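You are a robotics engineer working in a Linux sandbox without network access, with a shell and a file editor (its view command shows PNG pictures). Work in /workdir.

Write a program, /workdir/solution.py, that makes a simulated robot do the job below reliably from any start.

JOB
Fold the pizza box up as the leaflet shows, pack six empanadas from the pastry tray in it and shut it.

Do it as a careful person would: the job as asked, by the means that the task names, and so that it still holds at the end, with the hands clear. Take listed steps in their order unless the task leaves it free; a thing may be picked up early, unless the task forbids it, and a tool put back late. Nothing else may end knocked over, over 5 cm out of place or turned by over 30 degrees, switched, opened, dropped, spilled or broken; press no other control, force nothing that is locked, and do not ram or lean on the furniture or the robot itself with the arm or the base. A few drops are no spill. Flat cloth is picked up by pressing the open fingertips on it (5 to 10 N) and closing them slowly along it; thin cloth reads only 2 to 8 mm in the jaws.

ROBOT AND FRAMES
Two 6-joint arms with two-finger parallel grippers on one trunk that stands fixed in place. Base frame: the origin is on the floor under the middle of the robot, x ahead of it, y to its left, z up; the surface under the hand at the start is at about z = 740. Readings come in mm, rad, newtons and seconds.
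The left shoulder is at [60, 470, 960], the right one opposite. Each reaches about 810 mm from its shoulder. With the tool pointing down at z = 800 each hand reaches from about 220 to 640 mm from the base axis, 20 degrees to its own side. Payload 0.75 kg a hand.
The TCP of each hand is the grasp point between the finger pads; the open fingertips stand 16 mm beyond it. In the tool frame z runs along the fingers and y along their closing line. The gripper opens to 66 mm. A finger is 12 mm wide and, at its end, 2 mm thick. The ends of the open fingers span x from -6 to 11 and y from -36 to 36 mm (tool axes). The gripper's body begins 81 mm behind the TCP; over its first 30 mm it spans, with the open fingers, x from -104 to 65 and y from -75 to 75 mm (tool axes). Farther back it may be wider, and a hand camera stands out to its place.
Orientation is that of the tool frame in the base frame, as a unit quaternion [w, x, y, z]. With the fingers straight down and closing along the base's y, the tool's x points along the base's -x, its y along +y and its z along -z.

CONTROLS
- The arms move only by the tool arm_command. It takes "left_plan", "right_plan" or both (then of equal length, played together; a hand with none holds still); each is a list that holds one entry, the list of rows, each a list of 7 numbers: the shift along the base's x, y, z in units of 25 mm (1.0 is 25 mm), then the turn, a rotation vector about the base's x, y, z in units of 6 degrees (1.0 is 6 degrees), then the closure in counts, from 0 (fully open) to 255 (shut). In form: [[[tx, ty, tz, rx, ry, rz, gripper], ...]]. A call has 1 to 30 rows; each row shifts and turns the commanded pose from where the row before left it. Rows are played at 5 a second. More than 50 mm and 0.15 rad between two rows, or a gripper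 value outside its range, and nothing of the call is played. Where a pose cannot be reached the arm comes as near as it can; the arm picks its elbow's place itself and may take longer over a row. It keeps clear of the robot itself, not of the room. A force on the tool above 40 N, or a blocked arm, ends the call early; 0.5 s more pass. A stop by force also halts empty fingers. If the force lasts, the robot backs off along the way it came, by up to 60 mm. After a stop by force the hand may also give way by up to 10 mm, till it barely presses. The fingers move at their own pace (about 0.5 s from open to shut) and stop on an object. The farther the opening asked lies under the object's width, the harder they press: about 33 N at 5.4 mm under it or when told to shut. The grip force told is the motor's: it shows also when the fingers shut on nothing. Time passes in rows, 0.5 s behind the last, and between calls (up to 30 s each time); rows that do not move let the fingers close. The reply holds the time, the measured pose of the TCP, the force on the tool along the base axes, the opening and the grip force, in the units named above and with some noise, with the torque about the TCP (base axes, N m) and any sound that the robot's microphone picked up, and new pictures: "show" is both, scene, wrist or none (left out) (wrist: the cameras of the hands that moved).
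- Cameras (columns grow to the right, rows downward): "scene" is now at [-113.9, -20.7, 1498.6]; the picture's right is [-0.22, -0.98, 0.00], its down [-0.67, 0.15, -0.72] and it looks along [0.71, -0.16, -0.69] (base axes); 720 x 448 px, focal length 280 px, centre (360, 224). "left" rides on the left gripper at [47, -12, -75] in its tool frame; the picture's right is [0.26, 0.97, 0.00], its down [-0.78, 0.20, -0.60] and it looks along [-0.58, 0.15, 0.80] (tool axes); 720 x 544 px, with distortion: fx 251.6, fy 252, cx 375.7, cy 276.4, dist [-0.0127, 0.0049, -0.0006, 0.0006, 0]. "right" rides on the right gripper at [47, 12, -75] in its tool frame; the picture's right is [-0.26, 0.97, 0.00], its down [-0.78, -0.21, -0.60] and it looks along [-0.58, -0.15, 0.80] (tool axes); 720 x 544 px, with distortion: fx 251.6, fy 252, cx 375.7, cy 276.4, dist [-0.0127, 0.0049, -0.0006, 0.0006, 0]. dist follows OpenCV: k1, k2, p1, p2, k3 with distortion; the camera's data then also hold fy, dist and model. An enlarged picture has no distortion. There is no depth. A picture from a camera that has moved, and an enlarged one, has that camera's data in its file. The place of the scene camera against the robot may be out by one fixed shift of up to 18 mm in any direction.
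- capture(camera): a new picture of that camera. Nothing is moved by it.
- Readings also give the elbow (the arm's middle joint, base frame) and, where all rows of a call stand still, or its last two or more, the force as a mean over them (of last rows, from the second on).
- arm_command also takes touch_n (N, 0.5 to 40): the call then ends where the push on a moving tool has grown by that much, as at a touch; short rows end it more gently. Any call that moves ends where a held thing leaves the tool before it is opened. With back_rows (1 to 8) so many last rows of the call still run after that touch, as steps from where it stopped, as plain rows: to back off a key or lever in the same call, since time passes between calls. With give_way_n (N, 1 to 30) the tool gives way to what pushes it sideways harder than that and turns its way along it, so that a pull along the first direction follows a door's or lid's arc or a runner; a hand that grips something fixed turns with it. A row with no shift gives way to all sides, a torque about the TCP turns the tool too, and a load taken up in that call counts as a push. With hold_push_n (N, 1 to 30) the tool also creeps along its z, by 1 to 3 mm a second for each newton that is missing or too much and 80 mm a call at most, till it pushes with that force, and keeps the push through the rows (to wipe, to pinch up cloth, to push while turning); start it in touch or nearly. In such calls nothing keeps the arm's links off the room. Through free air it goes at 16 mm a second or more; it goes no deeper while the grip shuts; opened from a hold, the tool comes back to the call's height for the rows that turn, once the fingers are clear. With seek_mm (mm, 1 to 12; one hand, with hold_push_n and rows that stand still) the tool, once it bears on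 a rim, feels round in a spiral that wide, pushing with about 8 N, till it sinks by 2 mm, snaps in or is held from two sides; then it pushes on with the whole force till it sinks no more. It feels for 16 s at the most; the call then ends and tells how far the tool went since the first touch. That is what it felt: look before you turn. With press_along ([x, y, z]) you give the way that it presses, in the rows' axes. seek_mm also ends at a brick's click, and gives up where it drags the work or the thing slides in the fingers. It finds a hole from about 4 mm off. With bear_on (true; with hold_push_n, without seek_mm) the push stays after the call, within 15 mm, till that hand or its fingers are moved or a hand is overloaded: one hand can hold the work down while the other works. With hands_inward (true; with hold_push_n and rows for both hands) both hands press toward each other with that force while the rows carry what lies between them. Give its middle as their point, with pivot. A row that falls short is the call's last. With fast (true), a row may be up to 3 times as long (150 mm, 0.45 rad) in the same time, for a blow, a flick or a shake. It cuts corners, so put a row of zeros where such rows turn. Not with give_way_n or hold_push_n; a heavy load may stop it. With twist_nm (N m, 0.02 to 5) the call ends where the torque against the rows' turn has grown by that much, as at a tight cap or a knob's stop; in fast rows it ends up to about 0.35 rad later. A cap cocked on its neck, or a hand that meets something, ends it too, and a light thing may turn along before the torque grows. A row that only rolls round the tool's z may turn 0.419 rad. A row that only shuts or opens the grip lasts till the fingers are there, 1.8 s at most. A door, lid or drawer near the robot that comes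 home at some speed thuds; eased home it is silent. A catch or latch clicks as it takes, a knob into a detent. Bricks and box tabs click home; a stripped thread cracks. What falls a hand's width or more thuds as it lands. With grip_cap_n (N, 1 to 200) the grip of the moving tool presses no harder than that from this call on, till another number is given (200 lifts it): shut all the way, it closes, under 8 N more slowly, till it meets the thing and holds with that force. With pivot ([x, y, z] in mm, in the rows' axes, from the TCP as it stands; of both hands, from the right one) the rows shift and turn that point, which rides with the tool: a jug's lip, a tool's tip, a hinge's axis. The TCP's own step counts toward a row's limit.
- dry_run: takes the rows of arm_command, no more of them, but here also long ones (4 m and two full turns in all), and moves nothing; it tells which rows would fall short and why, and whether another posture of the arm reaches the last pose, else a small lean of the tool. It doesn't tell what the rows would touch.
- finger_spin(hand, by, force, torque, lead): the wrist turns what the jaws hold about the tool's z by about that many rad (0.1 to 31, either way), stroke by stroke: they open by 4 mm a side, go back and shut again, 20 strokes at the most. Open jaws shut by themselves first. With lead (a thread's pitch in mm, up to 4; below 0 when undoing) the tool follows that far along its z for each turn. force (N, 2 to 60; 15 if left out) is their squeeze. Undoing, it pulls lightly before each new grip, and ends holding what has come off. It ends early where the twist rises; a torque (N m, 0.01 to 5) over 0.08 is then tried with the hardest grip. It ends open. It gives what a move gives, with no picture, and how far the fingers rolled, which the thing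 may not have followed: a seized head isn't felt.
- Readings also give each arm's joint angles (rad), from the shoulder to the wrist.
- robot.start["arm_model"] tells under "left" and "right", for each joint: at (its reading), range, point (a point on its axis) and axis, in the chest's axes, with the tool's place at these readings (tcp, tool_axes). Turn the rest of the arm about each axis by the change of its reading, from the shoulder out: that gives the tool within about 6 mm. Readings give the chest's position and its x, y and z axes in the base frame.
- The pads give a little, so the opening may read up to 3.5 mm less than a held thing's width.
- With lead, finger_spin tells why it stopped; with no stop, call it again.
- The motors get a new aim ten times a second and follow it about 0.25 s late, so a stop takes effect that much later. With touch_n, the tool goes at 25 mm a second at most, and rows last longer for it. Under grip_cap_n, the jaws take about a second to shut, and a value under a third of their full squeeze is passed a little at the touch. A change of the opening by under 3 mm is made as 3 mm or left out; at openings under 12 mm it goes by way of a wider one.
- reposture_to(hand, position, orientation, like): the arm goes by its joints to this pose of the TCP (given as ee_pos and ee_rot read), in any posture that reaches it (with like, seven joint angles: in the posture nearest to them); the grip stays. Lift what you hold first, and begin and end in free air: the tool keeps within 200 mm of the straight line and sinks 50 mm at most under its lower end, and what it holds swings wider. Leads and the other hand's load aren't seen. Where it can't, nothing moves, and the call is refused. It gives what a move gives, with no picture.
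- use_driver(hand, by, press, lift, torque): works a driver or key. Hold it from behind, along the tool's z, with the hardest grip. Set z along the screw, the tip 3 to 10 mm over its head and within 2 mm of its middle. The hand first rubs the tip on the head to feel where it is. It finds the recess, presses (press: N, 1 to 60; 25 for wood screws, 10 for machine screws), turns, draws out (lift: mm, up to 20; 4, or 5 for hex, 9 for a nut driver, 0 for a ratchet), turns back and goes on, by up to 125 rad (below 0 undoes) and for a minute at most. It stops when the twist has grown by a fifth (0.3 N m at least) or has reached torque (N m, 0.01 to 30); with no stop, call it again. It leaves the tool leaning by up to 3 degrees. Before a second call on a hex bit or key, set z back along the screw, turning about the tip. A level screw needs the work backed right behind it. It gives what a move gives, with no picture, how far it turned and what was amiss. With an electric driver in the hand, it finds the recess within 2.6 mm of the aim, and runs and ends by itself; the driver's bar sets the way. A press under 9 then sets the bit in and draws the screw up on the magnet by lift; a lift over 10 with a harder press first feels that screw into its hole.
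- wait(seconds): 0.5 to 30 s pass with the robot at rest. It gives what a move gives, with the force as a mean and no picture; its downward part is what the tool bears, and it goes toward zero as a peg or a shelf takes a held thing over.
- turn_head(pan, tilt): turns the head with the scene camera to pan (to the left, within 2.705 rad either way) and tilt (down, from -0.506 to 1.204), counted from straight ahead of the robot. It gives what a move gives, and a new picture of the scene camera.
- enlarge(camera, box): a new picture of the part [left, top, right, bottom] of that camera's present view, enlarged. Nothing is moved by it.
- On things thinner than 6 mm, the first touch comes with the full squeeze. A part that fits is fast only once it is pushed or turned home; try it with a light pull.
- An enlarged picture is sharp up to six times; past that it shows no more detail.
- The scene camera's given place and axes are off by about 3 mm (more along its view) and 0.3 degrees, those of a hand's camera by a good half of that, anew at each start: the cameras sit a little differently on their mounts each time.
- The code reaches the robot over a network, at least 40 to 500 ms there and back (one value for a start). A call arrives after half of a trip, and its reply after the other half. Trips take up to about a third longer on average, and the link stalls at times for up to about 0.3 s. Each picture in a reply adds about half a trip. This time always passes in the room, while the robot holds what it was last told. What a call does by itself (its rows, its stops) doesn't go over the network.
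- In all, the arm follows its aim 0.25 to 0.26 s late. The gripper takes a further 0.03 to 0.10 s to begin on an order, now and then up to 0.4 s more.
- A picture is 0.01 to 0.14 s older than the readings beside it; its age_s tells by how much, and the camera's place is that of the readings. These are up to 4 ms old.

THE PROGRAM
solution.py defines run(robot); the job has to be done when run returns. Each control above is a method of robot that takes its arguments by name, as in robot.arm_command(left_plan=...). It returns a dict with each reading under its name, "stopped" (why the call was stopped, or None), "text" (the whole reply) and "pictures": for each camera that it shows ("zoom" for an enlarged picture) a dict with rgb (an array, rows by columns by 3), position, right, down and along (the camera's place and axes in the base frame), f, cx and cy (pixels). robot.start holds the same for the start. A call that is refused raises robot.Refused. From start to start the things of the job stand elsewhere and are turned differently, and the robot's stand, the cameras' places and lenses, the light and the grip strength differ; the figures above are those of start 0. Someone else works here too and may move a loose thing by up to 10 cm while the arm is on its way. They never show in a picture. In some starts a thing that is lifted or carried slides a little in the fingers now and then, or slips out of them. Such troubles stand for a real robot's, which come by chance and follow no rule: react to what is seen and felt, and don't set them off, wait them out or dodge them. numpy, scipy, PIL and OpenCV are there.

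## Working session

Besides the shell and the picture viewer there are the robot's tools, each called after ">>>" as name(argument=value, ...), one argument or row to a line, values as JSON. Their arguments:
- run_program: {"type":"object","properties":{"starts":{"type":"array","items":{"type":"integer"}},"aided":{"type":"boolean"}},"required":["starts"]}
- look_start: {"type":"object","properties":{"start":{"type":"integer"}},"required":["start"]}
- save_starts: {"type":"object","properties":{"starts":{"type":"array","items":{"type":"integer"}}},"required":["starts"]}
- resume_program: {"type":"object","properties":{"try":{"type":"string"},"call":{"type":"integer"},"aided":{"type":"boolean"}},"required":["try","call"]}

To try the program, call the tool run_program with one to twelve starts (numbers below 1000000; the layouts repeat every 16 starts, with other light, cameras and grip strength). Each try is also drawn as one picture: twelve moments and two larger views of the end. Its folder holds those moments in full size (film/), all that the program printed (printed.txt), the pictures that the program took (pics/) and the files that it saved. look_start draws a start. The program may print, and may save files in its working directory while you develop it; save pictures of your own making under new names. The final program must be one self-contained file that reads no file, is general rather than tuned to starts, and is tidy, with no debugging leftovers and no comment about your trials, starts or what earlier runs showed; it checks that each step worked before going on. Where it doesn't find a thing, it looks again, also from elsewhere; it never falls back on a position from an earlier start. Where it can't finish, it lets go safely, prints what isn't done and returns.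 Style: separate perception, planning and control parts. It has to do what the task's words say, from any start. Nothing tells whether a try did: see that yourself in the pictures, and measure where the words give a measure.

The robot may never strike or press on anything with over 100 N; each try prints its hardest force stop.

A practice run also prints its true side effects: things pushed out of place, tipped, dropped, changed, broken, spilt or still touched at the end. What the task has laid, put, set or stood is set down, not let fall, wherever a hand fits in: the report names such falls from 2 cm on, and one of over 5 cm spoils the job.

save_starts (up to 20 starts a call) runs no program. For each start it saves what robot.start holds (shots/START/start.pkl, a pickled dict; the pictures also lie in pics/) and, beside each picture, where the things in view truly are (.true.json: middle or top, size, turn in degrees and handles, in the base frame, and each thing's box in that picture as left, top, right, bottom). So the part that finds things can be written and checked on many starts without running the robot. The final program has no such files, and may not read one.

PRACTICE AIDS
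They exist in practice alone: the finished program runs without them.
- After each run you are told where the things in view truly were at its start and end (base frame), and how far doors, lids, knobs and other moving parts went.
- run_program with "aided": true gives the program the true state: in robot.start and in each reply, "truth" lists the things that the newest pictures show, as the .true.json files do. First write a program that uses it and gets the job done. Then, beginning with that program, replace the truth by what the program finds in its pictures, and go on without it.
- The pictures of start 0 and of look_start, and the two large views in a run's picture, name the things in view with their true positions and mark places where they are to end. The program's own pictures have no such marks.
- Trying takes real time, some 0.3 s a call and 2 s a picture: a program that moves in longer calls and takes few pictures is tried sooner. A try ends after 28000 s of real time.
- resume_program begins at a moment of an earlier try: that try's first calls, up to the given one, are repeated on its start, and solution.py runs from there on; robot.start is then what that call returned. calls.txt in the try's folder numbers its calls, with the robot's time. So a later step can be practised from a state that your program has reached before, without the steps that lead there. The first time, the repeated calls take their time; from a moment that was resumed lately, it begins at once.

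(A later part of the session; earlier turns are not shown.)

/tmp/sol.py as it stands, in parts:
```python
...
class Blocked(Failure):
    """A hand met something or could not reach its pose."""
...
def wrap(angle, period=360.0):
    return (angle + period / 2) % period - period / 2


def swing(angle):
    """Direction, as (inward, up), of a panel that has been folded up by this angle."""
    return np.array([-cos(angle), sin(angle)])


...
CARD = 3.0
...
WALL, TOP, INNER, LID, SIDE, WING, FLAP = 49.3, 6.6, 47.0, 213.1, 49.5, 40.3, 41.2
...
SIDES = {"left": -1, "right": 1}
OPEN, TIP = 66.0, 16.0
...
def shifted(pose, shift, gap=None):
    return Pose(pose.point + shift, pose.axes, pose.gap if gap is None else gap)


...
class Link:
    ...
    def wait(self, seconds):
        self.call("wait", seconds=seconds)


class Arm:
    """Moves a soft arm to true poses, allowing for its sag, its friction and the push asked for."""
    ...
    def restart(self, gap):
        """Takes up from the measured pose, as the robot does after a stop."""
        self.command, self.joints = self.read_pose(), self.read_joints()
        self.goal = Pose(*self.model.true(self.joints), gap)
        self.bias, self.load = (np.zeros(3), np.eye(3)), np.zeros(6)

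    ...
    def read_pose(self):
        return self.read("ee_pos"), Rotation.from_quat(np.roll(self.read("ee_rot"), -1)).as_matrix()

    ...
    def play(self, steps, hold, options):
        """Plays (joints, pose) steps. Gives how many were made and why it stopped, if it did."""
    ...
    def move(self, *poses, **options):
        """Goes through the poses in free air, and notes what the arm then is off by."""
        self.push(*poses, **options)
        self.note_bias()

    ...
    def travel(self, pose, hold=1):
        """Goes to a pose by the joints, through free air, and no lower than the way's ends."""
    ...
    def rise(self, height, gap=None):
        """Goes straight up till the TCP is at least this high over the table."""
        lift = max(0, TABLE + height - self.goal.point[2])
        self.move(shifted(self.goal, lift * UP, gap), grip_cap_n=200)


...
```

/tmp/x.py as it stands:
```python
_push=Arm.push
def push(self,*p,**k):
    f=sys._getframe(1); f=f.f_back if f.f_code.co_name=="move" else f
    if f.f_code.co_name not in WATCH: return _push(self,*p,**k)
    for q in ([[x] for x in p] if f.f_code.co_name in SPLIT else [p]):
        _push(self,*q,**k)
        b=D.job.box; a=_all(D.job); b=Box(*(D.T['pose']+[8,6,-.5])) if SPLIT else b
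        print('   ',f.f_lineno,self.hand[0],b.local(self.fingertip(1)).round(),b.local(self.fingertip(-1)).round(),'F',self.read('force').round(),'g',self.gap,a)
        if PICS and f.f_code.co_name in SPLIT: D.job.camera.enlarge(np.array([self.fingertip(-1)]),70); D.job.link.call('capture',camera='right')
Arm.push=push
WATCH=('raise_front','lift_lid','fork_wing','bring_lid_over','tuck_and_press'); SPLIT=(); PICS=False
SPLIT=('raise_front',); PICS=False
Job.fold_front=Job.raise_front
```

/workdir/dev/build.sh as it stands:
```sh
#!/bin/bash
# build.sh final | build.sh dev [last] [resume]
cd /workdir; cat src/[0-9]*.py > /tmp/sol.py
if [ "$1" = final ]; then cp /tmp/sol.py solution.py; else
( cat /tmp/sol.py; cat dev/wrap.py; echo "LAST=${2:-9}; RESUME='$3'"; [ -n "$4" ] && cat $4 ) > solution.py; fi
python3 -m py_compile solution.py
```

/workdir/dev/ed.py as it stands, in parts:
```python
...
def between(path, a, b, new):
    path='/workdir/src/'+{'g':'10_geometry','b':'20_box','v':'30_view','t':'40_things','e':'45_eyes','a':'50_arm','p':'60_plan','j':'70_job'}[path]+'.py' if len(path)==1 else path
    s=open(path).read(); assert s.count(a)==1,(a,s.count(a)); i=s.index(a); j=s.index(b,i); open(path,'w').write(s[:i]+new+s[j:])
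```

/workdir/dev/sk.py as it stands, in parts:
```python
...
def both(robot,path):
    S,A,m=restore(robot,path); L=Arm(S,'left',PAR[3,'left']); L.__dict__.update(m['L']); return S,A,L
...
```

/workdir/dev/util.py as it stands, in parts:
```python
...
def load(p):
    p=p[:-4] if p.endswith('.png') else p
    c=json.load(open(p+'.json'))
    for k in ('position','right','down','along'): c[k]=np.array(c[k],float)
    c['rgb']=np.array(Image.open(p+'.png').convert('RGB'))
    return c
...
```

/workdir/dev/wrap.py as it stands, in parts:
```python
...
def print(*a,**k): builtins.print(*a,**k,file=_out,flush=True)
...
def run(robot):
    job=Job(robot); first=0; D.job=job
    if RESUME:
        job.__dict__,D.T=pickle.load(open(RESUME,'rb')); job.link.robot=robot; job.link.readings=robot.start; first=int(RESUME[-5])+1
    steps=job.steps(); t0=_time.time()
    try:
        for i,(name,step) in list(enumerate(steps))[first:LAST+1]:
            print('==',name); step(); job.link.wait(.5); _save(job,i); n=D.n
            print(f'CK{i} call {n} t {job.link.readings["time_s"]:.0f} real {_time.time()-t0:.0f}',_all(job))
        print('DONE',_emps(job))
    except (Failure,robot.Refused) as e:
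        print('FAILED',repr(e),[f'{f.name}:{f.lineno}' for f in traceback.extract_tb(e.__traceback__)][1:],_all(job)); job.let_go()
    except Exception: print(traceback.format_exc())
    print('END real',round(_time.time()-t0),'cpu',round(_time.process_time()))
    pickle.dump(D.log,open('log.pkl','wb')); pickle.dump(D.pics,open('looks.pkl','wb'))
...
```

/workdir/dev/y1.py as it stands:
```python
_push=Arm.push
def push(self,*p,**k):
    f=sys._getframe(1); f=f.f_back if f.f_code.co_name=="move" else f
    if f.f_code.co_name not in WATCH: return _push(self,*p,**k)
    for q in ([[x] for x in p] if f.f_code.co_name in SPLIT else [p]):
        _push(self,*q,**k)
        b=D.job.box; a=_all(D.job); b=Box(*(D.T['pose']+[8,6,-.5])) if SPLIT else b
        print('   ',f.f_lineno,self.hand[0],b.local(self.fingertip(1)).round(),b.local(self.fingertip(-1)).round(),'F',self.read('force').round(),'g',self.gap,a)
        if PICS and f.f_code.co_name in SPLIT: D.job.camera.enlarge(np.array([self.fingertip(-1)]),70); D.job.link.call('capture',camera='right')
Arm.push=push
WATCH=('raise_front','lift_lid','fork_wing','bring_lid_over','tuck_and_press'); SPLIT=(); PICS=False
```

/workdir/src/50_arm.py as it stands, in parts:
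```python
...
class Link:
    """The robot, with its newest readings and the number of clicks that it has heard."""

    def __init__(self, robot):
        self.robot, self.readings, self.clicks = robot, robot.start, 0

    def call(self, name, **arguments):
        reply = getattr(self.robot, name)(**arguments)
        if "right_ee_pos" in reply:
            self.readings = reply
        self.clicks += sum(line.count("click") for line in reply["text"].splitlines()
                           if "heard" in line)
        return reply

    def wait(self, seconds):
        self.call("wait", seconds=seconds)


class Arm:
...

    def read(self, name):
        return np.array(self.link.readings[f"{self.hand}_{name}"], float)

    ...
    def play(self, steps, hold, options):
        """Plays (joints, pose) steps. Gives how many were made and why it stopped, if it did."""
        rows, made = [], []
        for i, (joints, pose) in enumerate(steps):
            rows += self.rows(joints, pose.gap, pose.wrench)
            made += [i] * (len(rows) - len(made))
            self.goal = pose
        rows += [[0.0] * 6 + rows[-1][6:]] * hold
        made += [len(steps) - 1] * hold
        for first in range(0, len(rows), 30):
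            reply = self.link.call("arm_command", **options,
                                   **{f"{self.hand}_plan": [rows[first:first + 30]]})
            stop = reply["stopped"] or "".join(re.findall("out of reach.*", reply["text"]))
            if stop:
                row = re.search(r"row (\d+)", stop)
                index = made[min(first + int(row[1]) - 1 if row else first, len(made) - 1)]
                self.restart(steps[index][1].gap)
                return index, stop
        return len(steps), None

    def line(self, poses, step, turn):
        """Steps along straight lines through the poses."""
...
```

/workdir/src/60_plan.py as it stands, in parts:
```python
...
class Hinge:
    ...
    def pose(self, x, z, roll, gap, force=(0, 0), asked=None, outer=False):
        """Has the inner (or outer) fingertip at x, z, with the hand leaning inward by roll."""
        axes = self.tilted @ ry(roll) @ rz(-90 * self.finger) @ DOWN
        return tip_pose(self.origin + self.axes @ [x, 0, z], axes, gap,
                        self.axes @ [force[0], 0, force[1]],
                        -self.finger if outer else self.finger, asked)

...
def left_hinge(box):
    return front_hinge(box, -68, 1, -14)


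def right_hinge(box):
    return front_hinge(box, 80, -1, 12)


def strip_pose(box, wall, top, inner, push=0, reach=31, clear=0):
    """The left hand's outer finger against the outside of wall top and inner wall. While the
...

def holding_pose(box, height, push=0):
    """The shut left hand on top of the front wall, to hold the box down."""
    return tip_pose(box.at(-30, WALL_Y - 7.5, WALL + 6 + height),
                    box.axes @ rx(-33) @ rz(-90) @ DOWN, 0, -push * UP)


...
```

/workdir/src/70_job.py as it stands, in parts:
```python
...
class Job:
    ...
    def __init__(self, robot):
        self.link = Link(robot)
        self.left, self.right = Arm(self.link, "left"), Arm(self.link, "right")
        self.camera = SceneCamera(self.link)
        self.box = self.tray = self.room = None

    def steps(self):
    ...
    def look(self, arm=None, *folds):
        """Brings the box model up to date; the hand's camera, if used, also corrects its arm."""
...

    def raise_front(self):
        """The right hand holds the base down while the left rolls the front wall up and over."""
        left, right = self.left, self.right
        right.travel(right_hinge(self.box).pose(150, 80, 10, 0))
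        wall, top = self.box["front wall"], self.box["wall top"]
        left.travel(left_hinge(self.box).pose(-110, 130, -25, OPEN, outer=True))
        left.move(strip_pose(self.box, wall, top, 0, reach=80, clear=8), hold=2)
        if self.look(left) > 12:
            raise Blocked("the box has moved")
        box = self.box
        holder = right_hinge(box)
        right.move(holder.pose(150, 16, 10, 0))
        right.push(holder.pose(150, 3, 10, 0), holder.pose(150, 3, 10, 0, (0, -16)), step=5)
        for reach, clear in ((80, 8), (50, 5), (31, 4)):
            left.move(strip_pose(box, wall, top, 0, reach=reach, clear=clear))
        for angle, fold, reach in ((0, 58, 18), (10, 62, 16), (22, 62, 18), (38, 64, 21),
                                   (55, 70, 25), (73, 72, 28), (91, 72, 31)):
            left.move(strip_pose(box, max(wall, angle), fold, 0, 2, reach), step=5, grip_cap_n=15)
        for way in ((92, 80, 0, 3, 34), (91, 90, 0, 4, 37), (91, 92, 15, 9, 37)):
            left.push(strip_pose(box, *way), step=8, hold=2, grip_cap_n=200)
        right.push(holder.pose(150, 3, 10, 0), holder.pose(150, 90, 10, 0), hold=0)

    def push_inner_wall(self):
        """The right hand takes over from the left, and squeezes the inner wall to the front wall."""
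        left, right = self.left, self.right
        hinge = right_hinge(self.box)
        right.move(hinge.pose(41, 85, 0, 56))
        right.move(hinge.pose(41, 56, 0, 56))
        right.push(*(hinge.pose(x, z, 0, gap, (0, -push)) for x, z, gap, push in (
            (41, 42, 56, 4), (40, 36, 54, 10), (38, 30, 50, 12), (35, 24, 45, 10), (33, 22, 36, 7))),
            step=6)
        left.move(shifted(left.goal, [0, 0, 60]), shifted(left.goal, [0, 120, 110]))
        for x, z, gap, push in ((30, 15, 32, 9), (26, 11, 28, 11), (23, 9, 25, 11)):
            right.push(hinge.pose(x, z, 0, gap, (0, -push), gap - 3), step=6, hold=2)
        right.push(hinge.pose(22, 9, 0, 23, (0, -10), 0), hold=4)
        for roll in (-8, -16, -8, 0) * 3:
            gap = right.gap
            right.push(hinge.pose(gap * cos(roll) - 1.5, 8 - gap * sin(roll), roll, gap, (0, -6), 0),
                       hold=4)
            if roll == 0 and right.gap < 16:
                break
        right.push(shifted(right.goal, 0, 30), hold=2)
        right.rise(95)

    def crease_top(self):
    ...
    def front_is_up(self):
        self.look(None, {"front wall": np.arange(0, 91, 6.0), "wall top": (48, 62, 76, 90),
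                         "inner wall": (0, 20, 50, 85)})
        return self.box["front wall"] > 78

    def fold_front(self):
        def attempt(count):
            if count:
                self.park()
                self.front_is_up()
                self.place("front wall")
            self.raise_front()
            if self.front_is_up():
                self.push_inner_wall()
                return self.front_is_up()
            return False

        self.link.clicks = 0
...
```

```bash
cd /workdir; cat runs/075_start5/out.txt | sed 's/fbe=83 //; s/nbe=82//' | cut -c1-200
```

```text
== folding the front wall up and over
    1478 l [-77. 166.  97.] [-68. 219.  59.] F [ 0. -2.  3.] g 65.9 ffe=81 fs=82 iw=7  nfe=82 ns=81 wt=43 [ 396.4 -260.4    0.7]
  look#7 404,-254,0 e[ 8.   6.  -0.6] s0.79 w0.72 [ 0.3 -0.2  1.6]  
    1483 r [ 78. -39.  16.] [ 78. -39.  16.] F [-0.  0.  3.] g 0.0 ffe=81 fs=82 iw=7  nfe=82 ns=81 wt=43 [ 396.4 -260.4    0.7]
    1484 r [ 79. -38.   7.] [ 79. -38.   7.] F [-4. -2.  8.] g 0.0 ffe=81 fs=82 iw=7  nfe=82 ns=81 wt=43 [ 396.9 -260.3    0.5]
    1484 r [ 79. -38.   7.] [ 79. -38.   7.] F [-0. -1. 27.] g 0.0 ffe=81 fs=82 iw=7  nfe=82 ns=81 wt=43 [ 396.9 -260.3    0.5]
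    1486 l [-78. 166.  94.] [-69. 219.  57.] F [-1.  1.  1.] g 65.9 ffe=81 fs=82 iw=7  nfe=82 ns=81 wt=43 [ 396.9 -260.3    0.5]
    1486 l [-78. 145.  75.] [-69. 198.  37.] F [-3.  5.  3.] g 65.9 ffe=81 fs=82 iw=7  nfe=82 ns=81 wt=43 [ 396.9 -260.3    0.5]
    1486 l [-77. 131.  57.] [-68. 184.  19.] F [-3.  5.  3.] g 65.9 ffe=81 fs=82 iw=7  nfe=82 ns=81 wt=43 [ 396.8 -260.2    0.5]
    1489 l [-70. 150.  35.] [-66. 175.  17.] F [0. 0. 1.] g 31.0 ffe=81 fs=82 fw=1 iw=8  nfe=82 ns=81 wt=45 [ 396.9 -260.3    0.5]
    1489 l [-70. 152.  36.] [-67. 169.  24.] F [ 2.  2. -4.] g 21.1 ffe=81 fs=82 fw=8 iw=8  nfe=82 ns=81 wt=50 [ 396.8 -260.2    0.5]
    1489 l [-70. 147.  43.] [-67. 164.  31.] F [ 2.  4. -6.] g 21.1 ffe=81 fs=82 fw=15 iw=8  nfe=82 ns=81 wt=57 [ 396.8 -260.4    0.6]
    1489 l [-71. 132.  62.] [-67. 153.  47.] F [-3. 16.  1.] g 26.2 ffe=81 fs=82 fw=33 iw=6  nfe=82 ns=81 wt=54 [ 396.4 -262.2    1.3]
    1489 l [-75.  98.  94.] [-69. 123.  73.] F [-4.  9.  2.] g 33.0 ffe=81 fs=82 fw=47 iw=12  nfe=82 ns=81 wt=67 [ 396.4 -262.2    1.3]
    1489 l [-75.  68.  97.] [-67. 104.  66.] F [-4. 11.  2.] g 48.3 ffe=81 fs=82 fw=52 iw=15  nfe=82 ns=81 wt=83 [ 396.4 -262.2    1.3]
    1489 l [-75.  50.  95.] [-67.  86.  63.] F [-3. 12.  4.] g 48.3 ffe=97 fs=82 fw=69 iw=15  nfe=99 ns=82 wt=82 [ 396.6 -262.2    1.3]
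    1491 l [-73.  56.  84.] [-68.  76.  65.] F [ 2. -3.  7.] g 28.8 ffe=91 fs=84 fw=69 iw=16  nfe=93 ns=84 wt=82 [ 396.6 -262.2    1.3]
    1491 l [-71.  68.  62.] [-70.  73.  58.] F [ 1. -6.  6.] g 6.4 ffe=88 fs=89 fw=63 iw=18  nfe=89 ns=89 wt=91 [ 396.6 -262.2    1.3]
    1491 l [-71.  69.  59.] [-70.  73.  55.] F [ 2. -6. 14.] g 5.8 ffe=88 fs=90 fw=63 iw=22  nfe=91 ns=90 wt=90 [ 396.6 -262.2    1.3]
    1492 r [ 80. -37.   7.] [ 80. -37.   7.] F [-1. -0. -2.] g 0.0 ffe=88 fs=90 fw=64 iw=22  nfe=92 ns=90 wt=89 [ 396.6 -262.2    1.3]
    1492 r [ 81. -37.  91.] [ 81. -37.  91.] F [-0.  0. -2.] g 0.0 ffe=88 fs=90 fw=64 iw=22  nfe=92 ns=90 wt=89 [ 396.6 -262.2    1.3]
  raised ffe=88 fs=90 fw=64 iw=22  nfe=92 ns=90 wt=89 [ 396.6 -262.2    1.3]
CK4 call 45 t 998 real 51 ffe=88 fs=90 fw=64 iw=22  nfe=91 ns=90 wt=89 [ 396.6 -262.2    1.3]
DONE ([], [])
END real 52 cpu 2
```

```bash
cd /workdir; cat > /tmp/e.py <<'E'
import sys; sys.path.insert(0,'dev'); from ed import *
sub('p','''def holding_pose(''','''def wall_pose(box, wall, push=0, clear=0):
    """The left hand's outer finger against the outside of the front wall, below its top."""
    slant = max(wall, 54)
    spot = (np.array([0, CARD / 2]) + WALL * swing(wall) - 12 * swing(slant)
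            + (CARD / 2 + clear) * swing(slant - 90))
    return left_hinge(box).pose(*spot, -36, OPEN, push * swing(wall + 90), outer=True)


def holding_pose(''')
between('j','''    def raise_front(self):''','''    def push_inner_wall''','''    def start_front(self):
        """The left hand lifts the flat front wall by its bent top till its crease takes a set."""
        left, box = self.left, self.box
        wall, top = box["front wall"], box["wall top"]
        for reach, clear in ((80, 8), (50, 5), (31, 4)):
            left.move(strip_pose(box, wall, top, 0, reach=reach, clear=clear))
        way = ((0, 58, 18), (10, 62, 16), (22, 62, 18), (36, 64, 20), (48, 66, 22), (60, 68, 24))
        for angle, fold, reach in way:
            left.move(strip_pose(box, max(wall, angle), fold, 0, 2, reach), step=5, grip_cap_n=15)
        self.link.wait(6)
        left.move(*(strip_pose(box, angle, fold, 0, 0, reach, 3) for angle, fold, reach in way[:0:-1]),
                  step=10, grip_cap_n=200)

    def raise_front(self):
        """The right hand holds the base down while the left rolls the front wall up and over."""
        left, right = self.left, self.right
        right.travel(right_hinge(self.box).pose(150, 80, 10, 0))
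        left.travel(left_hinge(self.box).pose(-110, 130, -25, OPEN, outer=True))
        left.move(strip_pose(self.box, 0, 50, 0, reach=80, clear=8), hold=2)
        if self.look(left) > 12:
            raise Blocked("the box has moved")
        box = self.box
        holder = right_hinge(box)
        right.move(holder.pose(150, 16, 10, 0))
        right.push(holder.pose(150, 3, 10, 0), holder.pose(150, 3, 10, 0, (0, -16)), step=5)
        if box["front wall"] < 20:
            self.start_front()
        left.move(wall_pose(box, 26, clear=12))
        for angle in (26, 40, 56, 73, 90):
            left.move(wall_pose(box, angle, 3), step=6)
        self.link.wait(8)
        for fold, reach in ((52, 7), (60, 17), (72, 27), (82, 34)):
            left.move(strip_pose(box, 91, fold, 0, 3, reach), step=6)
        for way in ((91, 90, 0, 4, 37), (91, 92, 15, 9, 37)):
            left.push(strip_pose(box, *way), step=8, hold=2)
        right.push(holder.pose(150, 3, 10, 0), holder.pose(150, 90, 10, 0), hold=0)

''')
E
python3 /tmp/e.py;  sed -i "s/WATCH=('raise_front',/WATCH=('raise_front','start_front',/" /tmp/x.py; bash dev/build.sh dev 4 /workdir/runs/073_start5/ck3.pkl /tmp/x.py
```

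```text
(no output)
```

>>> resume_program(
  try="073_start5",
  call=441,
  aided=true,
)

```text
start 5: the program ran to its end; ended at 1028 s after 69 calls; force stops 0; side effects: emp box inner is still touched; picture: runs/076_start5/film.png
truly, at the start (base frame, mm): pizza box middle [397.0, -354.0, 741.0], turned 180.0 degrees; empanada middle [448.0, -16.0, 758.0], turned -89.0 degrees; pizza box inside top [397.0, -356.0, 743.0], turned 180.0 degrees; empanada middle [531.0, -18.0, 758.0], turned -96.0 degrees; empanada middle [368.0, 103.0, 758.0], turned -88.0 degrees; empanada middle [365.0, -13.0, 758.0], turned -95.0 degrees; empanada middle [534.0, 98.0, 758.0], turned -90.0 degrees; empanada middle [451.0, 100.0, 758.0], turned -94.0 degrees; pizza box front wall middle [397.0, -218.0, 741.0], turned to -0.0 degrees (shut 90.0, open 0.0); pizza box wall top middle [397.0, -190.0, 741.0], turned to -0.0 degrees (shut 90.0, open 0.0); pizza box inner wall middle [397.0, -163.0, 741.0], turned to 0.0 degrees (shut 90.0, open 0.0); pizza box right front ear middle [246.0, -216.0, 741.0], turned to 0.0 degrees (shut 90.0, open 0.0); pizza box right side middle [245.0, -354.0, 741.0], turned to 0.0 degrees (shut 90.0, open 0.0); pizza box left front ear middle [548.0, -217.0, 741.0], turned to 0.0 degrees (shut 90.0, open 0.0); pizza box left side middle [548.0, -354.0, 741.0], turned to 0.0 degrees (shut 90.0, open 0.0); pastry tray middle [450.0, 42.0, 746.0], turned -92.0 degrees
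truly, at the end (base frame, mm): pizza box middle [396.0, -265.0, 741.0], turned -178.0 degrees; empanada middle [448.0, -16.0, 758.0], turned -89.0 degrees; pizza box inside top [396.0, -267.0, 743.0], turned -178.0 degrees; empanada middle [531.0, -18.0, 758.0], turned -96.0 degrees; empanada middle [368.0, 103.0, 758.0], turned -88.0 degrees; empanada middle [365.0, -13.0, 758.0], turned -95.0 degrees; empanada middle [534.0, 98.0, 758.0], turned -90.0 degrees; empanada middle [451.0, 100.0, 758.0], turned -94.0 degrees; pizza box right front ear middle [295.0, -162.0, 766.0], turned to 92.4 degrees (shut 90.0, open 0.0); pizza box inner wall middle [393.0, -183.0, 782.0], turned to 12.8 degrees (shut 90.0, open 0.0); pizza box wall top middle [392.0, -157.0, 790.0], turned to 95.6 degrees (shut 90.0, open 0.0); pizza box front wall middle [392.0, -154.0, 766.0], turned to 89.8 degrees (shut 90.0, open 0.0); pizza box right side middle [270.0, -270.0, 766.0], turned to 90.1 degrees (shut 90.0, open 0.0); pizza box left side middle [523.0, -260.0, 766.0], turned to 90.1 degrees (shut 90.0, open 0.0); pizza box left back ear middle [499.0, -373.0, 766.0], turned to 83.0 degrees (shut 90.0, open 0.0); pizza box left front ear middle [489.0, -155.0, 766.0], turned to 92.4 degrees (shut 90.0, open 0.0)
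truly, parts that move: pizza box front wall turns from 90 (shut) to 0 (open) degrees: -0 at the start, -0 to 91.1 on the way, 89.8 at the end; pizza box wall top turns from 90 (shut) to 0 (open) degrees: -0 at the start, -0 to 95.6 on the way, 95.6 at the end; pizza box inner wall turns from 90 (shut) to 0 (open) degrees: 0 at the start, 0 to 15.1 on the way, 12.8 at the end; pizza box right front ear turns from 90 (shut) to 0 (open) degrees: 0 at the start, 0 to 98.9 on the way, 92.4 at the end; pizza box right side turns from 90 (shut) to 0 (open) degrees: 0 at the start, 0 to 90.1 on the way, 90.1 at the end; pizza box left front ear turns from 90 (shut) to 0 (open) degrees: 0 at the start, 0 to 98.9 on the way, 92.4 at the end; pizza box left side turns from 90 (shut) to 0 (open) degrees: 0 at the start, 0 to 90.1 on the way, 90.1 at the end; pizza box lid flap turns from 90 (shut) to 0 (open) degrees: 0.2 at the start, 0.2 to 0.2 on the way, 0.2 at the end
```

```bash
cd /workdir; cat runs/076_start5/out.txt | sed 's/fbe=83 //; s/nbe=82//' | cut -c1-200 | tail -n +9
```

```text
    1485 l [-77. 130.  57.] [-67. 183.  20.] F [-3.  5.  3.] g 65.9 ffe=81 fs=82 iw=7  nfe=82 ns=81 wt=43 [ 396.6 -260.4    0.7]
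    1488 l [-70. 149.  35.] [-66. 175.  17.] F [-1.  3.  1.] g 31.7 ffe=81 fs=82 fw=2 iw=8  nfe=82 ns=81 wt=46 [ 396.6 -260.4    0.7]
    1488 l [-69. 154.  35.] [-66. 170.  23.] F [ 1.  4. -5.] g 19.8 ffe=81 fs=82 fw=8 iw=8  nfe=82 ns=81 wt=50 [ 396.6 -260.4    0.7]
    1488 l [-70. 148.  43.] [-67. 165.  31.] F [ 1.  4. -6.] g 20.2 ffe=81 fs=82 fw=14 iw=8  nfe=82 ns=81 wt=56 [ 396.6 -260.4    0.7]
    1488 l [-71. 133.  62.] [-67. 154.  46.] F [-4. 17.  2.] g 25.6 ffe=81 fs=82 fw=33 iw=5  nfe=82 ns=81 wt=54 [ 396.4 -261.6    1.2]
    1488 l [-74. 110.  86.] [-69. 133.  68.] F [-4. 11.  0.] g 28.8 ffe=81 fs=82 fw=43 iw=11  nfe=82 ns=81 wt=65 [ 396.4 -261.6    1.2]
    1488 l [-74.  96.  87.] [-69. 124.  64.] F [-5. 12.  3.] g 36.5 ffe=81 fs=82 fw=45 iw=13  nfe=82 ns=81 wt=76 [ 396.4 -261.6    1.2]
    1490 l [-78. 118.  62.] [-68. 171.  24.] F [ 1. -2.  2.] g 65.9 ffe=81 fs=82 fw=23 iw=8  nfe=82 ns=81 wt=44 [ 396.6 -262.     1.3]
    1507 l [-74. 109.  43.] [-65. 162.   5.] F [-2.  6.  2.] g 65.9 ffe=81 fs=82 fw=23 iw=8  nfe=82 ns=85 wt=44 [ 396.6 -262.     1.3]
    1509 l [-75.  98.  53.] [-64. 151.  16.] F [-5. 10.  1.] g 65.9 ffe=81 fs=82 fw=28 iw=8  nfe=82 ns=85 wt=44 [ 396.6 -262.     1.3]
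    1509 l [-75.  94.  58.] [-65. 148.  21.] F [-2.  9.  0.] g 65.9 ffe=81 fs=82 fw=35 iw=8  nfe=82 ns=85 wt=44 [ 396.6 -262.     1.3]
    1509 l [-75.  85.  68.] [-65. 138.  31.] F [-4. 14.  0.] g 65.9 ffe=81 fs=82 fw=51 iw=8  nfe=83 ns=85 wt=44 [ 396.6 -262.     1.3]
    1509 l [-75.  74.  74.] [-65. 128.  36.] F [-3. 14.  1.] g 65.9 ffe=85 fs=82 fw=68 iw=8  nfe=86 ns=84 wt=44 [ 396.6 -262.     1.3]
    1509 l [-75.  63.  77.] [-65. 116.  40.] F [-2. 15.  2.] g 65.9 ffe=89 fs=82 fw=85 iw=8  nfe=89 ns=84 wt=44 [ 396.6 -262.2    1.3]
  holding ffe=89 fs=82 fw=85 iw=8  nfe=89 ns=84 wt=44 [ 396.6 -262.2    1.3]
   stop#49 held raise_front:1512
    1512 l [-76.  72.  92.] [-68. 107.  63.] F [-3.  8.  0.] g 46.4 ffe=89 fs=82 fw=86 iw=6  nfe=89 ns=84 wt=41 [ 396.4 -263.4    1.7]
    1512 l [-73.  64.  99.] [-65.  98.  69.] F [-4. 12.  2.] g 46.4 ffe=89 fs=82 fw=86 iw=7  nfe=89 ns=84 wt=47 [ 396.4 -263.6    1.7]
    1512 l [-73.  56.  95.] [-65.  90.  64.] F [-4. 10.  4.] g 46.4 ffe=99 fs=82 fw=91 iw=9  nfe=97 ns=84 wt=57 [ 396.4 -263.6    1.7]
    1512 l [-71.  62.  79.] [-66.  81.  61.] F [-2.  3.  8.] g 26.6 ffe=99 fs=84 fw=91 iw=15  nfe=99 ns=84 wt=64 [ 396.2 -264.6    2. ]
    1514 l [-67.  74.  58.] [-66.  79.  54.] F [ 0. -3.  8.] g 6.4 ffe=97 fs=88 fw=90 iw=15  nfe=97 ns=88 wt=79 [ 396.2 -265.2    2.2]
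    1514 l [-67.  76.  51.] [-66.  79.  47.] F [-3.  5. 16.] g 5.4 ffe=97 fs=90 fw=90 iw=14  nfe=93 ns=90 wt=94 [ 396.2 -265.2    2.2]
    1515 r [ 94. -30.  29.] [ 94. -30.  29.] F [ 3.  0. -3.] g 0.0 ffe=92 fs=90 fw=90 iw=14  nfe=92 ns=90 wt=94 [ 396.3 -265.1    2.3]
    1515 r [ 93. -30. 114.] [ 93. -30. 114.] F [-0.  0. -3.] g 0.0 ffe=92 fs=90 fw=90 iw=13  nfe=92 ns=90 wt=95 [ 396.3 -265.1    2.3]
  raised ffe=92 fs=90 fw=90 iw=13  nfe=92 ns=90 wt=95 [ 396.3 -265.1    2.3]
CK4 call 67 t 1027 real 90 ffe=92 fs=90 fw=90 iw=13  nfe=92 ns=90 wt=96 [ 396.3 -265.1    2.3]
DONE ([], [])
END real 91 cpu 2
```

```bash
cd /workdir; cat > /tmp/t.py <<'E'
import pickle,numpy as np
L=pickle.load(open('runs/070_start6/log.pkl','rb'))
print([(i,r['left_ee_pos']) for i,(n,k,r,P) in enumerate(L) if r.get('stopped')][::6])
L=pickle.load(open('runs/076_start5/log.pkl','rb'))
for i,(n,k,r,P) in enumerate(L):
    if 'right_ee_pos' in r and 42<i: print(i+1,n,[x for x in k if 'plan' in x],r['right_ee_pos'],r['right_force'],r.get('stopped'))
E
python3 /tmp/t.py
```

```text
[(165, [268.6, 559.0, 988.3])]
45 arm_command ['left_plan'] [477.7, -302.7, 755.8] [0.8, -1.0, 25.6] None
47 wait [] [477.7, -302.7, 755.8] [1.1, -2.1, 28.2] None
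49 arm_command ['left_plan'] [477.8, -302.8, 755.8] [-0.9, -0.7, 5.0] stopped in row 4 (left hand): the held thing left the tool; the commanded pose is now the measured one
50 arm_command ['left_plan'] [477.8, -303.0, 755.9] [-0.6, -0.5, 4.4] None
52 arm_command ['left_plan'] [477.7, -303.0, 755.9] [-1.3, -1.0, 4.3] None
54 arm_command ['left_plan'] [477.8, -303.0, 755.9] [-1.2, -0.5, 4.1] None
56 arm_command ['left_plan'] [477.9, -303.0, 756.3] [-1.3, -1.0, 0.6] None
58 arm_command ['left_plan'] [477.9, -302.9, 756.3] [-0.6, -0.6, 0.6] None
60 arm_command ['left_plan'] [477.9, -302.9, 756.3] [-1.2, -0.1, 0.3] None
62 arm_command ['right_plan'] [491.8, -296.0, 777.2] [2.9, 0.4, -3.0] None
64 arm_command ['right_plan'] [493.1, -297.0, 862.9] [-0.3, 0.2, -2.8] None
67 wait [] [492.9, -297.3, 863.3] [0.3, 0.4, -2.8] None
```

```bash
cd /workdir; cat > /tmp/e.py <<'E'
import sys; sys.path.insert(0,'dev'); from ed import *
sub('a','''        self.robot, self.readings, self.clicks = robot, robot.start, 0
''','''        self.robot, self.readings, self.clicks = robot, robot.start, 0
        self.arms = [Arm(self, hand) for hand in SIDES]
''')
sub('a','''    """The robot, with its newest readings and the number of clicks that it has heard."""''','''    """The robot, with its arms, its newest readings and the number of clicks that it has heard."""''')
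sub('a','''                self.restart(steps[index][1].gap)
                return index, stop
''','''                self.restart(steps[index][1].gap)
                for arm in self.link.arms if reply["stopped"] else ():
                    arm.recover()
                return index, stop
''')
sub('a','''    def read(self, name):''','''    def recover(self):
        """Takes up its push again, as a stop of either hand ends that of both."""
        self.command = self.read_pose()
        if self.goal.wrench.any():
            self.play([(self.joints, self.goal)], 1, {})

    def read(self, name):''')
sub('j','''Arm(self.link, "left"), Arm(self.link, "right")''','''self.link.arms''')
sub('j','''        left.move(wall_pose(box, 26, clear=12))
        for angle in (26, 40, 56, 73, 90):''','''        left.move(wall_pose(box, 33, clear=11))
        for angle in (33, 45, 60, 76, 92):''')
E
python3 /tmp/e.py; python3 - <<'E'
s=open('/workdir/dev/wrap.py').read()
s=s.replace("first=int(RESUME[-5])+1","first=int(RESUME[-5])+1; job.link.arms=[job.left,job.right]")
open('/workdir/dev/wrap.py','w').write(s)
E
sed -n '/^def agreement/,$p' src/30_view.py
```

```text
def agreement(box, view):
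    """Share of the box's edges in sight that the view shows; 0 where too few are in sight."""
    support = Edges(box, view).support()
    return support.mean() if len(support) >= 25 else 0.0
```

```bash
cd /workdir; sed -n '1,/^def agreement/p' src/30_view.py
```

```text
# =============================================================================
# Perception
# =============================================================================

PLATE_SHADOW = 240.0    # the robot's own plate hides the table nearer than this from its head
PLACE = ["x", "y", "yaw"]
STEP = 0.16             # least fall in tone across the card's edge
WARM = -0.24            # chroma under which a pixel is wood or pastry, not card, tray or robot
ROBOT_CHROMA = ((0.15, 0.25, 0.33, 0.5, 0.55), (-0.36, -0.13, -0.02, 0.03, 1))  # least, by brightness


class View:
    """A picture with its camera. Its tone is high on white card, low on wood and cut edges."""

    def __init__(self, picture, fixed=False):
        self.fixed = fixed
        self.position = np.array(picture["position"], float)
        self.axes = np.array([picture[name] for name in ("right", "down", "along")], float).T
        self.focal = np.array([picture["f"], picture.get("fy", picture["f"])], float)
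        self.centre = np.array([picture["cx"], picture["cy"]], float)
        self.dist = np.array(picture.get("dist", np.zeros(5)), float)
        rgb = cv2.GaussianBlur(picture["rgb"].astype(np.float32), (0, 0), 0.6)
        red, blue = np.log(rgb[..., 0] + 8), np.log(rgb[..., 2] + 8)
        self.chroma = blue - red
        self.tone = blue - 0.6 * red
        self.bright = rgb.max(axis=2) / np.percentile(rgb.max(axis=2), 92)
        square = np.ones((7, 7), np.uint8)
        white = np.median(self.chroma[(self.bright > 0.8) & (self.chroma > WARM)].tolist() or [0])
        grey = cv2.blur(self.chroma, (5, 5)) - white > np.interp(self.bright, *ROBOT_CHROMA)
        robot = cv2.morphologyEx(grey.astype(np.uint8), cv2.MORPH_OPEN, square)
        self.hidden = cv2.dilate(robot, square)

    def moved(self, error):
        """The same picture, from a camera shifted by error[:3] and turned by error[3:]."""
        view = copy.copy(self)
        view.position = self.position + error[:3]
        view.axes = rotation(np.radians(error[3:])) @ self.axes
        return view

    def project(self, points):
        local = (points - self.position) @ self.axes
        x, y = np.moveaxis(local[..., :2] / np.maximum(local[..., 2:], 1e-3), -1, 0)
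        k1, k2, p1, p2, _ = self.dist
        r2 = np.minimum(x * x + y * y, 5.0)
        gain = 1 + k1 * r2 + k2 * r2 * r2
        return self.centre + self.focal * np.stack(
            [x * gain + 2 * p1 * x * y + p2 * (r2 + 2 * x * x),
             y * gain + 2 * p2 * x * y + p1 * (r2 + 2 * y * y)], axis=-1)

    def onto(self, points, z):
        """Where the lines of sight through these points meet the level z."""
        rays = points - self.position
        return self.position + rays * (z - self.position[2]) / np.minimum(rays[..., 2:], -1e-3)

    def shows(self, points):
        """Which points lie in the picture, clear of the robot's dark parts."""
        clear = self.sample(self.hidden, self.project(points), 1, 0) == 0
        clear &= (points - self.position) @ self.axes[:, 2] > 30
        return clear & (self.onto(points, TABLE)[..., 0] > PLATE_SHADOW) if self.fixed else clear

    def sample(self, image, pixels, outside=0.0, order=1):
        return map_coordinates(image, [pixels[..., 1], pixels[..., 0]], order=order, cval=outside)


def outward(mapping, points, along, out):
    """Outward normals of edges in a plane image of them, and how that image scales across them."""
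    spot = mapping(points)
    tangent = mapping(points + 0.5 * along) - spot
    normal = np.c_[tangent[:, 1], -tangent[:, 0]] / (norm(tangent, axis=1)[:, None] + 1e-9)
    scale = 2 * np.sum((mapping(points + 0.5 * out) - spot) * normal, axis=1)
    return normal * np.sign(scale)[:, None], abs(scale) + 1e-9


def table_grid(centre, half, pitch, z):
    """Level grid of points; rows run along y and columns along x."""
    steps = pitch * np.arange(-int(half / pitch), int(half / pitch) + 1)
    x, y = np.meshgrid(centre[0] + steps, centre[1] + steps)
    return np.stack([x, y, np.full(x.shape, z)], axis=-1)


class Edges:
    """The points at which a view should show white card ending: against the table, or at
    either rim of one of its brown cut edges."""

    def __init__(self, box, view, clear=2.5):
        frames = box.frames()
        parts = []
        for i, (p, (turn, shift)) in enumerate(zip(PANELS.values(), frames)):
            rays = (view.position - shift) @ turn - np.c_[p.points, np.full(len(p.cut), CARD / 2)]
            size, facing = norm(rays, axis=1), np.sign(rays[:, 2:])
            width = CARD * np.sum(rays[:, :2] * p.normals, axis=1) / size ** 2 * view.focal[0]
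            band, face = p.cut & (width > 1.2), abs(rays[:, 2]) / size > 0.15
            out, across = p.normals @ turn[:, :2].T, facing * turn[:, 2]
            near, far = (np.c_[p.points, CARD / 2 * (1 + side * facing)] for side in (1, -1))
            for flat, way, chosen, behind in (
                    (near, out, face & ~band, -1), (near, -across, face & band, 0),
                    (near, -across, band & ~face, 1), (far, across, band, 1)):
                parts.append(np.c_[np.tile([i, behind], (len(flat), 1)), flat, way,
                                   np.cross(out, turn[:, 2])][chosen])
        parts = np.vstack(parts)
        self.view, self.panel, behind = view, parts[:, 0].astype(int), parts[:, 1]
        self.flat, out, along = np.hsplit(parts[:, 2:], 3)
        points = self.points(box)
        normal, scale = outward(view.project, points, along, out)
        beside = points - out * (behind * np.minimum(clear / scale, 25))[:, None]
        backed = np.isfinite(self.cover(beside, frames, view, 0.0))
        keep = (self.cover(points, frames, view, 1.0) > 0.985) & (backed * behind >= 0)
        keep &= (backed | (behind <= 0)) & ((points - view.position) @ view.axes[:, 2] > 30)
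        self.unmasked = tuple(part[keep & (behind <= 0)] for part in (points, along, out))
        keep &= view.shows(points)
        self.panel, self.flat = self.panel[keep], self.flat[keep]
        self.pixels, self.normal = view.project(points[keep]), normal[keep]

    def cover(self, points, frames, view, margin):
        """Share of the way from the camera to each point at which another panel is met."""
        nearest = np.full(len(points), np.inf)
        for i, (p, (turn, shift)) in enumerate(zip(PANELS.values(), frames)):
            eye, rays = (view.position - shift) @ turn, (points - view.position) @ turn
            share = (CARD / 2 - eye[2]) / np.where(rays[:, 2] == 0, 1e-9, rays[:, 2])
            spot = eye[:2] + share[:, None] * rays[:, :2]
            met = (spot @ p.bounds.T < p.limits + margin).all(axis=1) & (share > 0)
            nearest = np.where(met & (self.panel != i), np.minimum(nearest, share), nearest)
        return nearest

    def points(self, box):
        turns, shifts = (np.array(part)[self.panel] for part in zip(*box.frames()))
        return np.einsum("nij,nj->ni", turns, self.flat) + shifts

    def search(self, reach):
        """Offset and strength of the best fall in tone within reach, along each normal."""
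        offsets = np.arange(-reach - 1.5, reach + 1.6, 0.5)
        line = self.pixels[:, None] + offsets[:, None] * self.normal[:, None]
        tone = self.view.sample(self.view.tone, line)
        fall = tone[:, :-4] - tone[:, 4:]
        fall[self.view.sample(self.view.hidden, line, 1, 0)[:, 2:-2] > 0] = 0
        offsets = offsets[2:-2]
        best = 1 + np.argmax((fall * (1 - 0.4 * (offsets / (reach + 1)) ** 2))[:, 1:-1], axis=1)
        before, peak, after = (fall[np.arange(len(best)), best + k] for k in (-1, 0, 1))
        fine = 0.25 * (before - after) / np.minimum(before - 2 * peak + after, -1e-6)
        return offsets[best] + np.clip(fine, -0.5, 0.5), peak * (peak >= np.maximum(before, after))

    def support(self, reach=1.5):
        """For each point, from 0 to 1, how well the picture shows an edge there."""
        return np.clip(self.search(reach)[1] / STEP - 0.5, 0, 1)


def fit(box, views, names, slack, reaches=(12, 6, 3, 2)):
    """Fits the named values of the box, and the views' cameras, to the edges in the pictures.

    slack holds, for each view, None or how far its camera may be out (mm, degrees).
    """
    loose = [i for i, s in enumerate(slack) if s]
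    spread = np.hstack([[30.0] * len(names), *(np.repeat(slack[i], 3) for i in loose)])
    start = np.array([box[name] for name in names])

    def unpack(x):
        errors = dict(zip(loose, x[len(names):].reshape(-1, 6)))
        return (box.changed(dict(zip(names, start + x[:len(names)]))),
                [view.moved(errors[i]) if i in errors else view for i, view in enumerate(views)])

    x = np.zeros(len(spread))
    for reach in reaches:
        trial, cameras = unpack(x)
        edges = [Edges(trial, view, max(2.5, reach / 2)) for view in cameras]
        found = [e.search(reach) for e in edges]

        def misfit(x):
            trial, cameras = unpack(x)
            return np.concatenate([
                (np.sum((view.project(e.points(trial)) - e.pixels) * e.normal, axis=1) - offset)
                [strength > STEP] for view, e, (offset, strength) in zip(cameras, edges, found)])

        error = misfit(x)
        slope = np.stack([(misfit(x + 0.01 * unit) - error) / 0.01 for unit in np.eye(len(x))], 1)
        step = np.zeros(len(x))
        for width in np.geomspace(reach, max(0.5, reach / 5), 5):
            weight = 0.2 / (1 + ((error + slope @ step) / width) ** 2) / max(0.5, reach / 5) ** 2
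            step = -np.linalg.solve(slope.T @ (weight[:, None] * slope) + np.diag(spread ** -2),
                                    slope.T @ (weight * error) + x / spread ** 2)
        x = x + step
    return unpack(x)


def slide(box, view, radius, turn, pitch=4.0):
    """The box, slid and turned over the table to where its outline meets the view's edges:
    a few different places, the best one first."""
    level, size = TABLE + CARD, 480.0
    grid = table_grid(box.origin, size + radius, pitch, level)
    tone = view.sample(view.tone, view.project(grid))
    valid = cv2.erode(view.shows(grid).astype(np.uint8), np.ones((3, 3), np.uint8))
    fall = -np.dstack(np.gradient(tone)[::-1]) * valid[..., None]
    fall = cv2.GaussianBlur(fall / (norm(fall, axis=2, keepdims=True) + STEP), (0, 0), 1.2)
    cells = int(size / pitch)
    peaks = []
    for change in np.arange(-turn, turn + 0.1, 2.0):
        trial = box.changed({"yaw": wrap(box["yaw"] + change)})
        points, along, out = Edges(trial, view).unmasked
        normal, _ = outward(lambda p: view.onto(p, level)[:, :2], points, along, out)
        cell = np.round((view.onto(points, level) - box.origin)[:, :2] / pitch).astype(int)
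        inside = (abs(cell) <= cells).all(axis=1)
        stencil = np.zeros((2 * cells + 1, 2 * cells + 1, 2), np.float32)
        np.add.at(stencil, tuple((cell[inside] + cells).T[::-1]), normal[inside])
        match = cv2.matchTemplate(fall.astype(np.float32), stencil, cv2.TM_CCORR)
        for _ in range(3):
            _, score, _, (column, row) = cv2.minMaxLoc(match)
            x, y, _ = grid[row + cells, column + cells]
            peaks.append((score, trial.changed({"x": x, "y": y})))
            cv2.circle(match, (column, row), 2, -1e9, -1)
    places = []
    for _, place in sorted(peaks, key=lambda peak: -peak[0]):
        if all(norm(place.origin - other.origin) > 7 for other in places):
            places.append(place)
    return places[:5]


def locate(box, view, radius, turn):
    """The box where a view from the head shows it, up to so far from where it was."""
    fitted = [fit(place, [view], PLACE, [None], (8, 4, 2))[0]
              for place in [box, *slide(box, view, radius, turn)]]
    return max(fitted, key=lambda place: evidence(place, [view]))


def evidence(box, views, reach=2.5):
    """Edge points that the views bear out, less a share of those that they should and do not."""
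    return sum(np.sum(Edges(box, view).support(reach) - 0.35) for view in views)


def likeliest(box, views, choices):
    """The box with that one of the choices of values which the views bear out best."""
    return max((box.changed(values) for values in choices), key=lambda b: evidence(b, views))


def agreement(box, view):
```

```bash
cd /workdir; cat src/45_eyes.py
```

```text
TRAY_SIDE = np.array([[x, y, TABLE] for x in (230, 680) for y in (-170, 400)])
FAR_SIDE_OF_TABLE = np.array([[x, y, TABLE] for x in (450, 900) for y in (-620, 60)])


class SceneCamera:
    """The head's camera, with what has been found out about where it really is."""

    def __init__(self, link):
        self.link, self.error, self.whole = link, np.zeros(6), None

    def turn(self, pan, tilt):
        self.whole = View(self.link.call("turn_head", pan=pan, tilt=tilt)["pictures"]["scene"], True)
        return self.whole.moved(self.error)

    def enlarge(self, points, margin):
        """A new, enlarged picture of these points with a margin of table around them."""
        around = np.vstack([points + [x, y, 0] for x in (-margin, margin) for y in (-margin, margin)])
        pixels = self.whole.moved(self.error).project(around)
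        size = np.array(self.whole.tone.shape[::-1])
        extent = size * np.clip((np.ptp(pixels, axis=0) / size).max(), 1 / 6, 1)
        corner = np.clip((pixels.min(axis=0) + pixels.max(axis=0) - extent) / 2, 0, size - extent)
        box = np.r_[corner, corner + extent].astype(int).tolist()
        picture = self.link.call("enlarge", camera="scene", box=box)["pictures"]["zoom"]
        return View(picture, True).moved(self.error)

    def show(self, box):
        return self.enlarge(np.vstack(box.outlines()), 45)

    def calibrate(self, box):
        """Takes the camera's height and tilt from the known size of the blank."""
        view = self.show(box)
        box, (seen,) = fit(box, [view], PLACE, [(10, 0.3)], (10, 5, 3, 2, 2))
        self.error += np.r_[seen.position - view.position,
                            np.degrees(rotvec(seen.axes @ view.axes.T))]
        return box


def align(box, view, doubt):
    """A hand's view, with its camera put where the box's edges show it to be."""
    if doubt > 1.5:
        seen = slide(box, view, 48, 8, pitch=3.0)[0]
        turn = np.array([0, 0, box["yaw"] - seen["yaw"]])
        place = box.origin + rz(turn[2]) @ (view.position - seen.origin)
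        view = view.moved(np.r_[place - view.position, turn])
    reaches = (24, 16, 8, 4) if doubt > 1.5 else (12, 6, 3)
    return fit(box, [view], [], [(2.5 * doubt, 0.6 * doubt)], reaches)[1][0]


def track(box, scene, wrist, folds):
    """The box as the views show it now, and the hand's view (if any) with its camera put right.

    folds is a list of dicts; each gives the angles to be tried together for one or two creases.
    """
    box = locate(box, scene, 120, 30)
    views = [scene] + ([align(box, wrist, 1)] if wrist else [])
    for angles in folds:
        box = likeliest(box, views, [dict(zip(angles, values))
                                     for values in itertools.product(*angles.values())])
    if wrist and folds:
        views[1] = align(box, wrist, 1)
    names = PLACE + list({name: 0 for angles in folds for name in angles})
    box, views = fit(box, views, names, [None, (2.0, 0.5)][:len(views)], (4, 2, 2))
    return box, views[1] if wrist else None
```

```bash
cd /workdir; cat > /tmp/e.py <<'E'
import sys; sys.path.insert(0,'dev'); from ed import *
sub('j','''"wall top": (48, 62, 76, 90),
                         "inner wall": (0, 20, 50, 85)})''','''"wall top": (48, 60, 75, 92),
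                         "inner wall": (0, 15, 45)})''')
sub('j','''        right.push(shifted(right.goal, 0, 30), hold=2)
        right.rise(95)
''','''        together = 4 < right.gap < 16
        right.push(shifted(right.goal, 0, 30), hold=2)
        right.rise(95)
        return together
''')
sub('j','''        """The right hand takes over from the left, and squeezes the inner wall to the front wall."""''','''        """The right hand takes over from the left, and squeezes the inner wall to the front wall.
        Tells whether the two came together."""''')
sub('j','''            if self.front_is_up():
                self.push_inner_wall()
                return self.front_is_up()
            return False
''','''            return self.front_is_up() and self.push_inner_wall()
''')
E
python3 /tmp/e.py; (cat dev/y1.py; echo "WATCH=('fork_wing','bring_lid_over','tuck_and_press')") > /tmp/x.py; bash dev/build.sh dev 6 /workdir/runs/073_start5/ck3.pkl /tmp/x.py
```

```text
(no output)
```

>>> resume_program(
  try="073_start5",
  call=441,
  aided=true,
)

```text
start 5: the program ran to its end; ended at 1358 s after 181 calls; force stops 0; side effects: none; picture: runs/077_start5/film.png
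truly, at the start (base frame, mm): pizza box middle [397.0, -354.0, 741.0], turned 180.0 degrees; empanada middle [448.0, -16.0, 758.0], turned -89.0 degrees; pizza box inside top [397.0, -356.0, 743.0], turned 180.0 degrees; empanada middle [531.0, -18.0, 758.0], turned -96.0 degrees; empanada middle [368.0, 103.0, 758.0], turned -88.0 degrees; empanada middle [365.0, -13.0, 758.0], turned -95.0 degrees; empanada middle [534.0, 98.0, 758.0], turned -90.0 degrees; empanada middle [451.0, 100.0, 758.0], turned -94.0 degrees; pizza box front wall middle [397.0, -218.0, 741.0], turned to -0.0 degrees (shut 90.0, open 0.0); pizza box wall top middle [397.0, -190.0, 741.0], turned to -0.0 degrees (shut 90.0, open 0.0); pizza box inner wall middle [397.0, -163.0, 741.0], turned to 0.0 degrees (shut 90.0, open 0.0); pizza box right front ear middle [246.0, -216.0, 741.0], turned to 0.0 degrees (shut 90.0, open 0.0); pizza box right side middle [245.0, -354.0, 741.0], turned to 0.0 degrees (shut 90.0, open 0.0); pizza box left front ear middle [548.0, -217.0, 741.0], turned to 0.0 degrees (shut 90.0, open 0.0); pizza box left side middle [548.0, -354.0, 741.0], turned to 0.0 degrees (shut 90.0, open 0.0); pastry tray middle [450.0, 42.0, 746.0], turned -92.0 degrees
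truly, at the end (base frame, mm): pizza box middle [405.0, -268.0, 742.0], turned -176.0 degrees; empanada middle [448.0, -16.0, 758.0], turned -89.0 degrees; pizza box inside top [405.0, -270.0, 743.0], turned -176.0 degrees; empanada middle [531.0, -18.0, 758.0], turned -96.0 degrees; empanada middle [368.0, 103.0, 758.0], turned -88.0 degrees; empanada middle [365.0, -13.0, 758.0], turned -95.0 degrees; empanada middle [534.0, 98.0, 758.0], turned -90.0 degrees; pizza box inner wall middle [396.0, -152.0, 792.0], turned to 62.8 degrees (shut 90.0, open 0.0); pizza box right front ear middle [298.0, -165.0, 768.0], turned to 84.8 degrees (shut 90.0, open 0.0); pizza box left side middle [532.0, -258.0, 766.0], turned to 87.5 degrees (shut 90.0, open 0.0); pizza box left back ear middle [513.0, -372.0, 767.0], turned to 82.9 degrees (shut 90.0, open 0.0); pizza box wall top middle [394.0, -127.0, 783.0], turned to 52.4 degrees (shut 90.0, open 0.0); pizza box front wall middle [395.0, -142.0, 761.0], turned to 51.7 degrees (shut 90.0, open 0.0); pizza box right side middle [277.0, -278.0, 766.0], turned to 86.8 degrees (shut 90.0, open 0.0); pizza box back wall middle [415.0, -404.0, 741.0], turned to -0.0 degrees (shut 90.0, open 0.0); pizza box left front ear middle [494.0, -150.0, 767.0], turned to 85.3 degrees (shut 90.0, open 0.0)
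truly, parts that move: pizza box front wall turns from 90 (shut) to 0 (open) degrees: -0 at the start, -0 to 91.3 on the way, 51.7 at the end; pizza box wall top turns from 90 (shut) to 0 (open) degrees: -0 at the start, -0 to 97.2 on the way, 52.4 at the end; pizza box inner wall turns from 90 (shut) to 0 (open) degrees: 0 at the start, 0 to 108.6 on the way, 62.8 at the end; pizza box right front ear turns from 90 (shut) to 0 (open) degrees: 0 at the start, 0 to 99.6 on the way, 84.8 at the end; pizza box right side turns from 90 (shut) to 0 (open) degrees: 0 at the start, 0 to 90.3 on the way, 86.8 at the end; pizza box left front ear turns from 90 (shut) to 0 (open) degrees: 0 at the start, 0 to 99 on the way, 85.3 at the end; pizza box left side turns from 90 (shut) to 0 (open) degrees: 0 at the start, 0 to 90.3 on the way, 87.5 at the end; pizza box lid flap turns from 90 (shut) to 0 (open) degrees: 0.2 at the start, 0.2 to 0.2 on the way, 0.2 at the end
```

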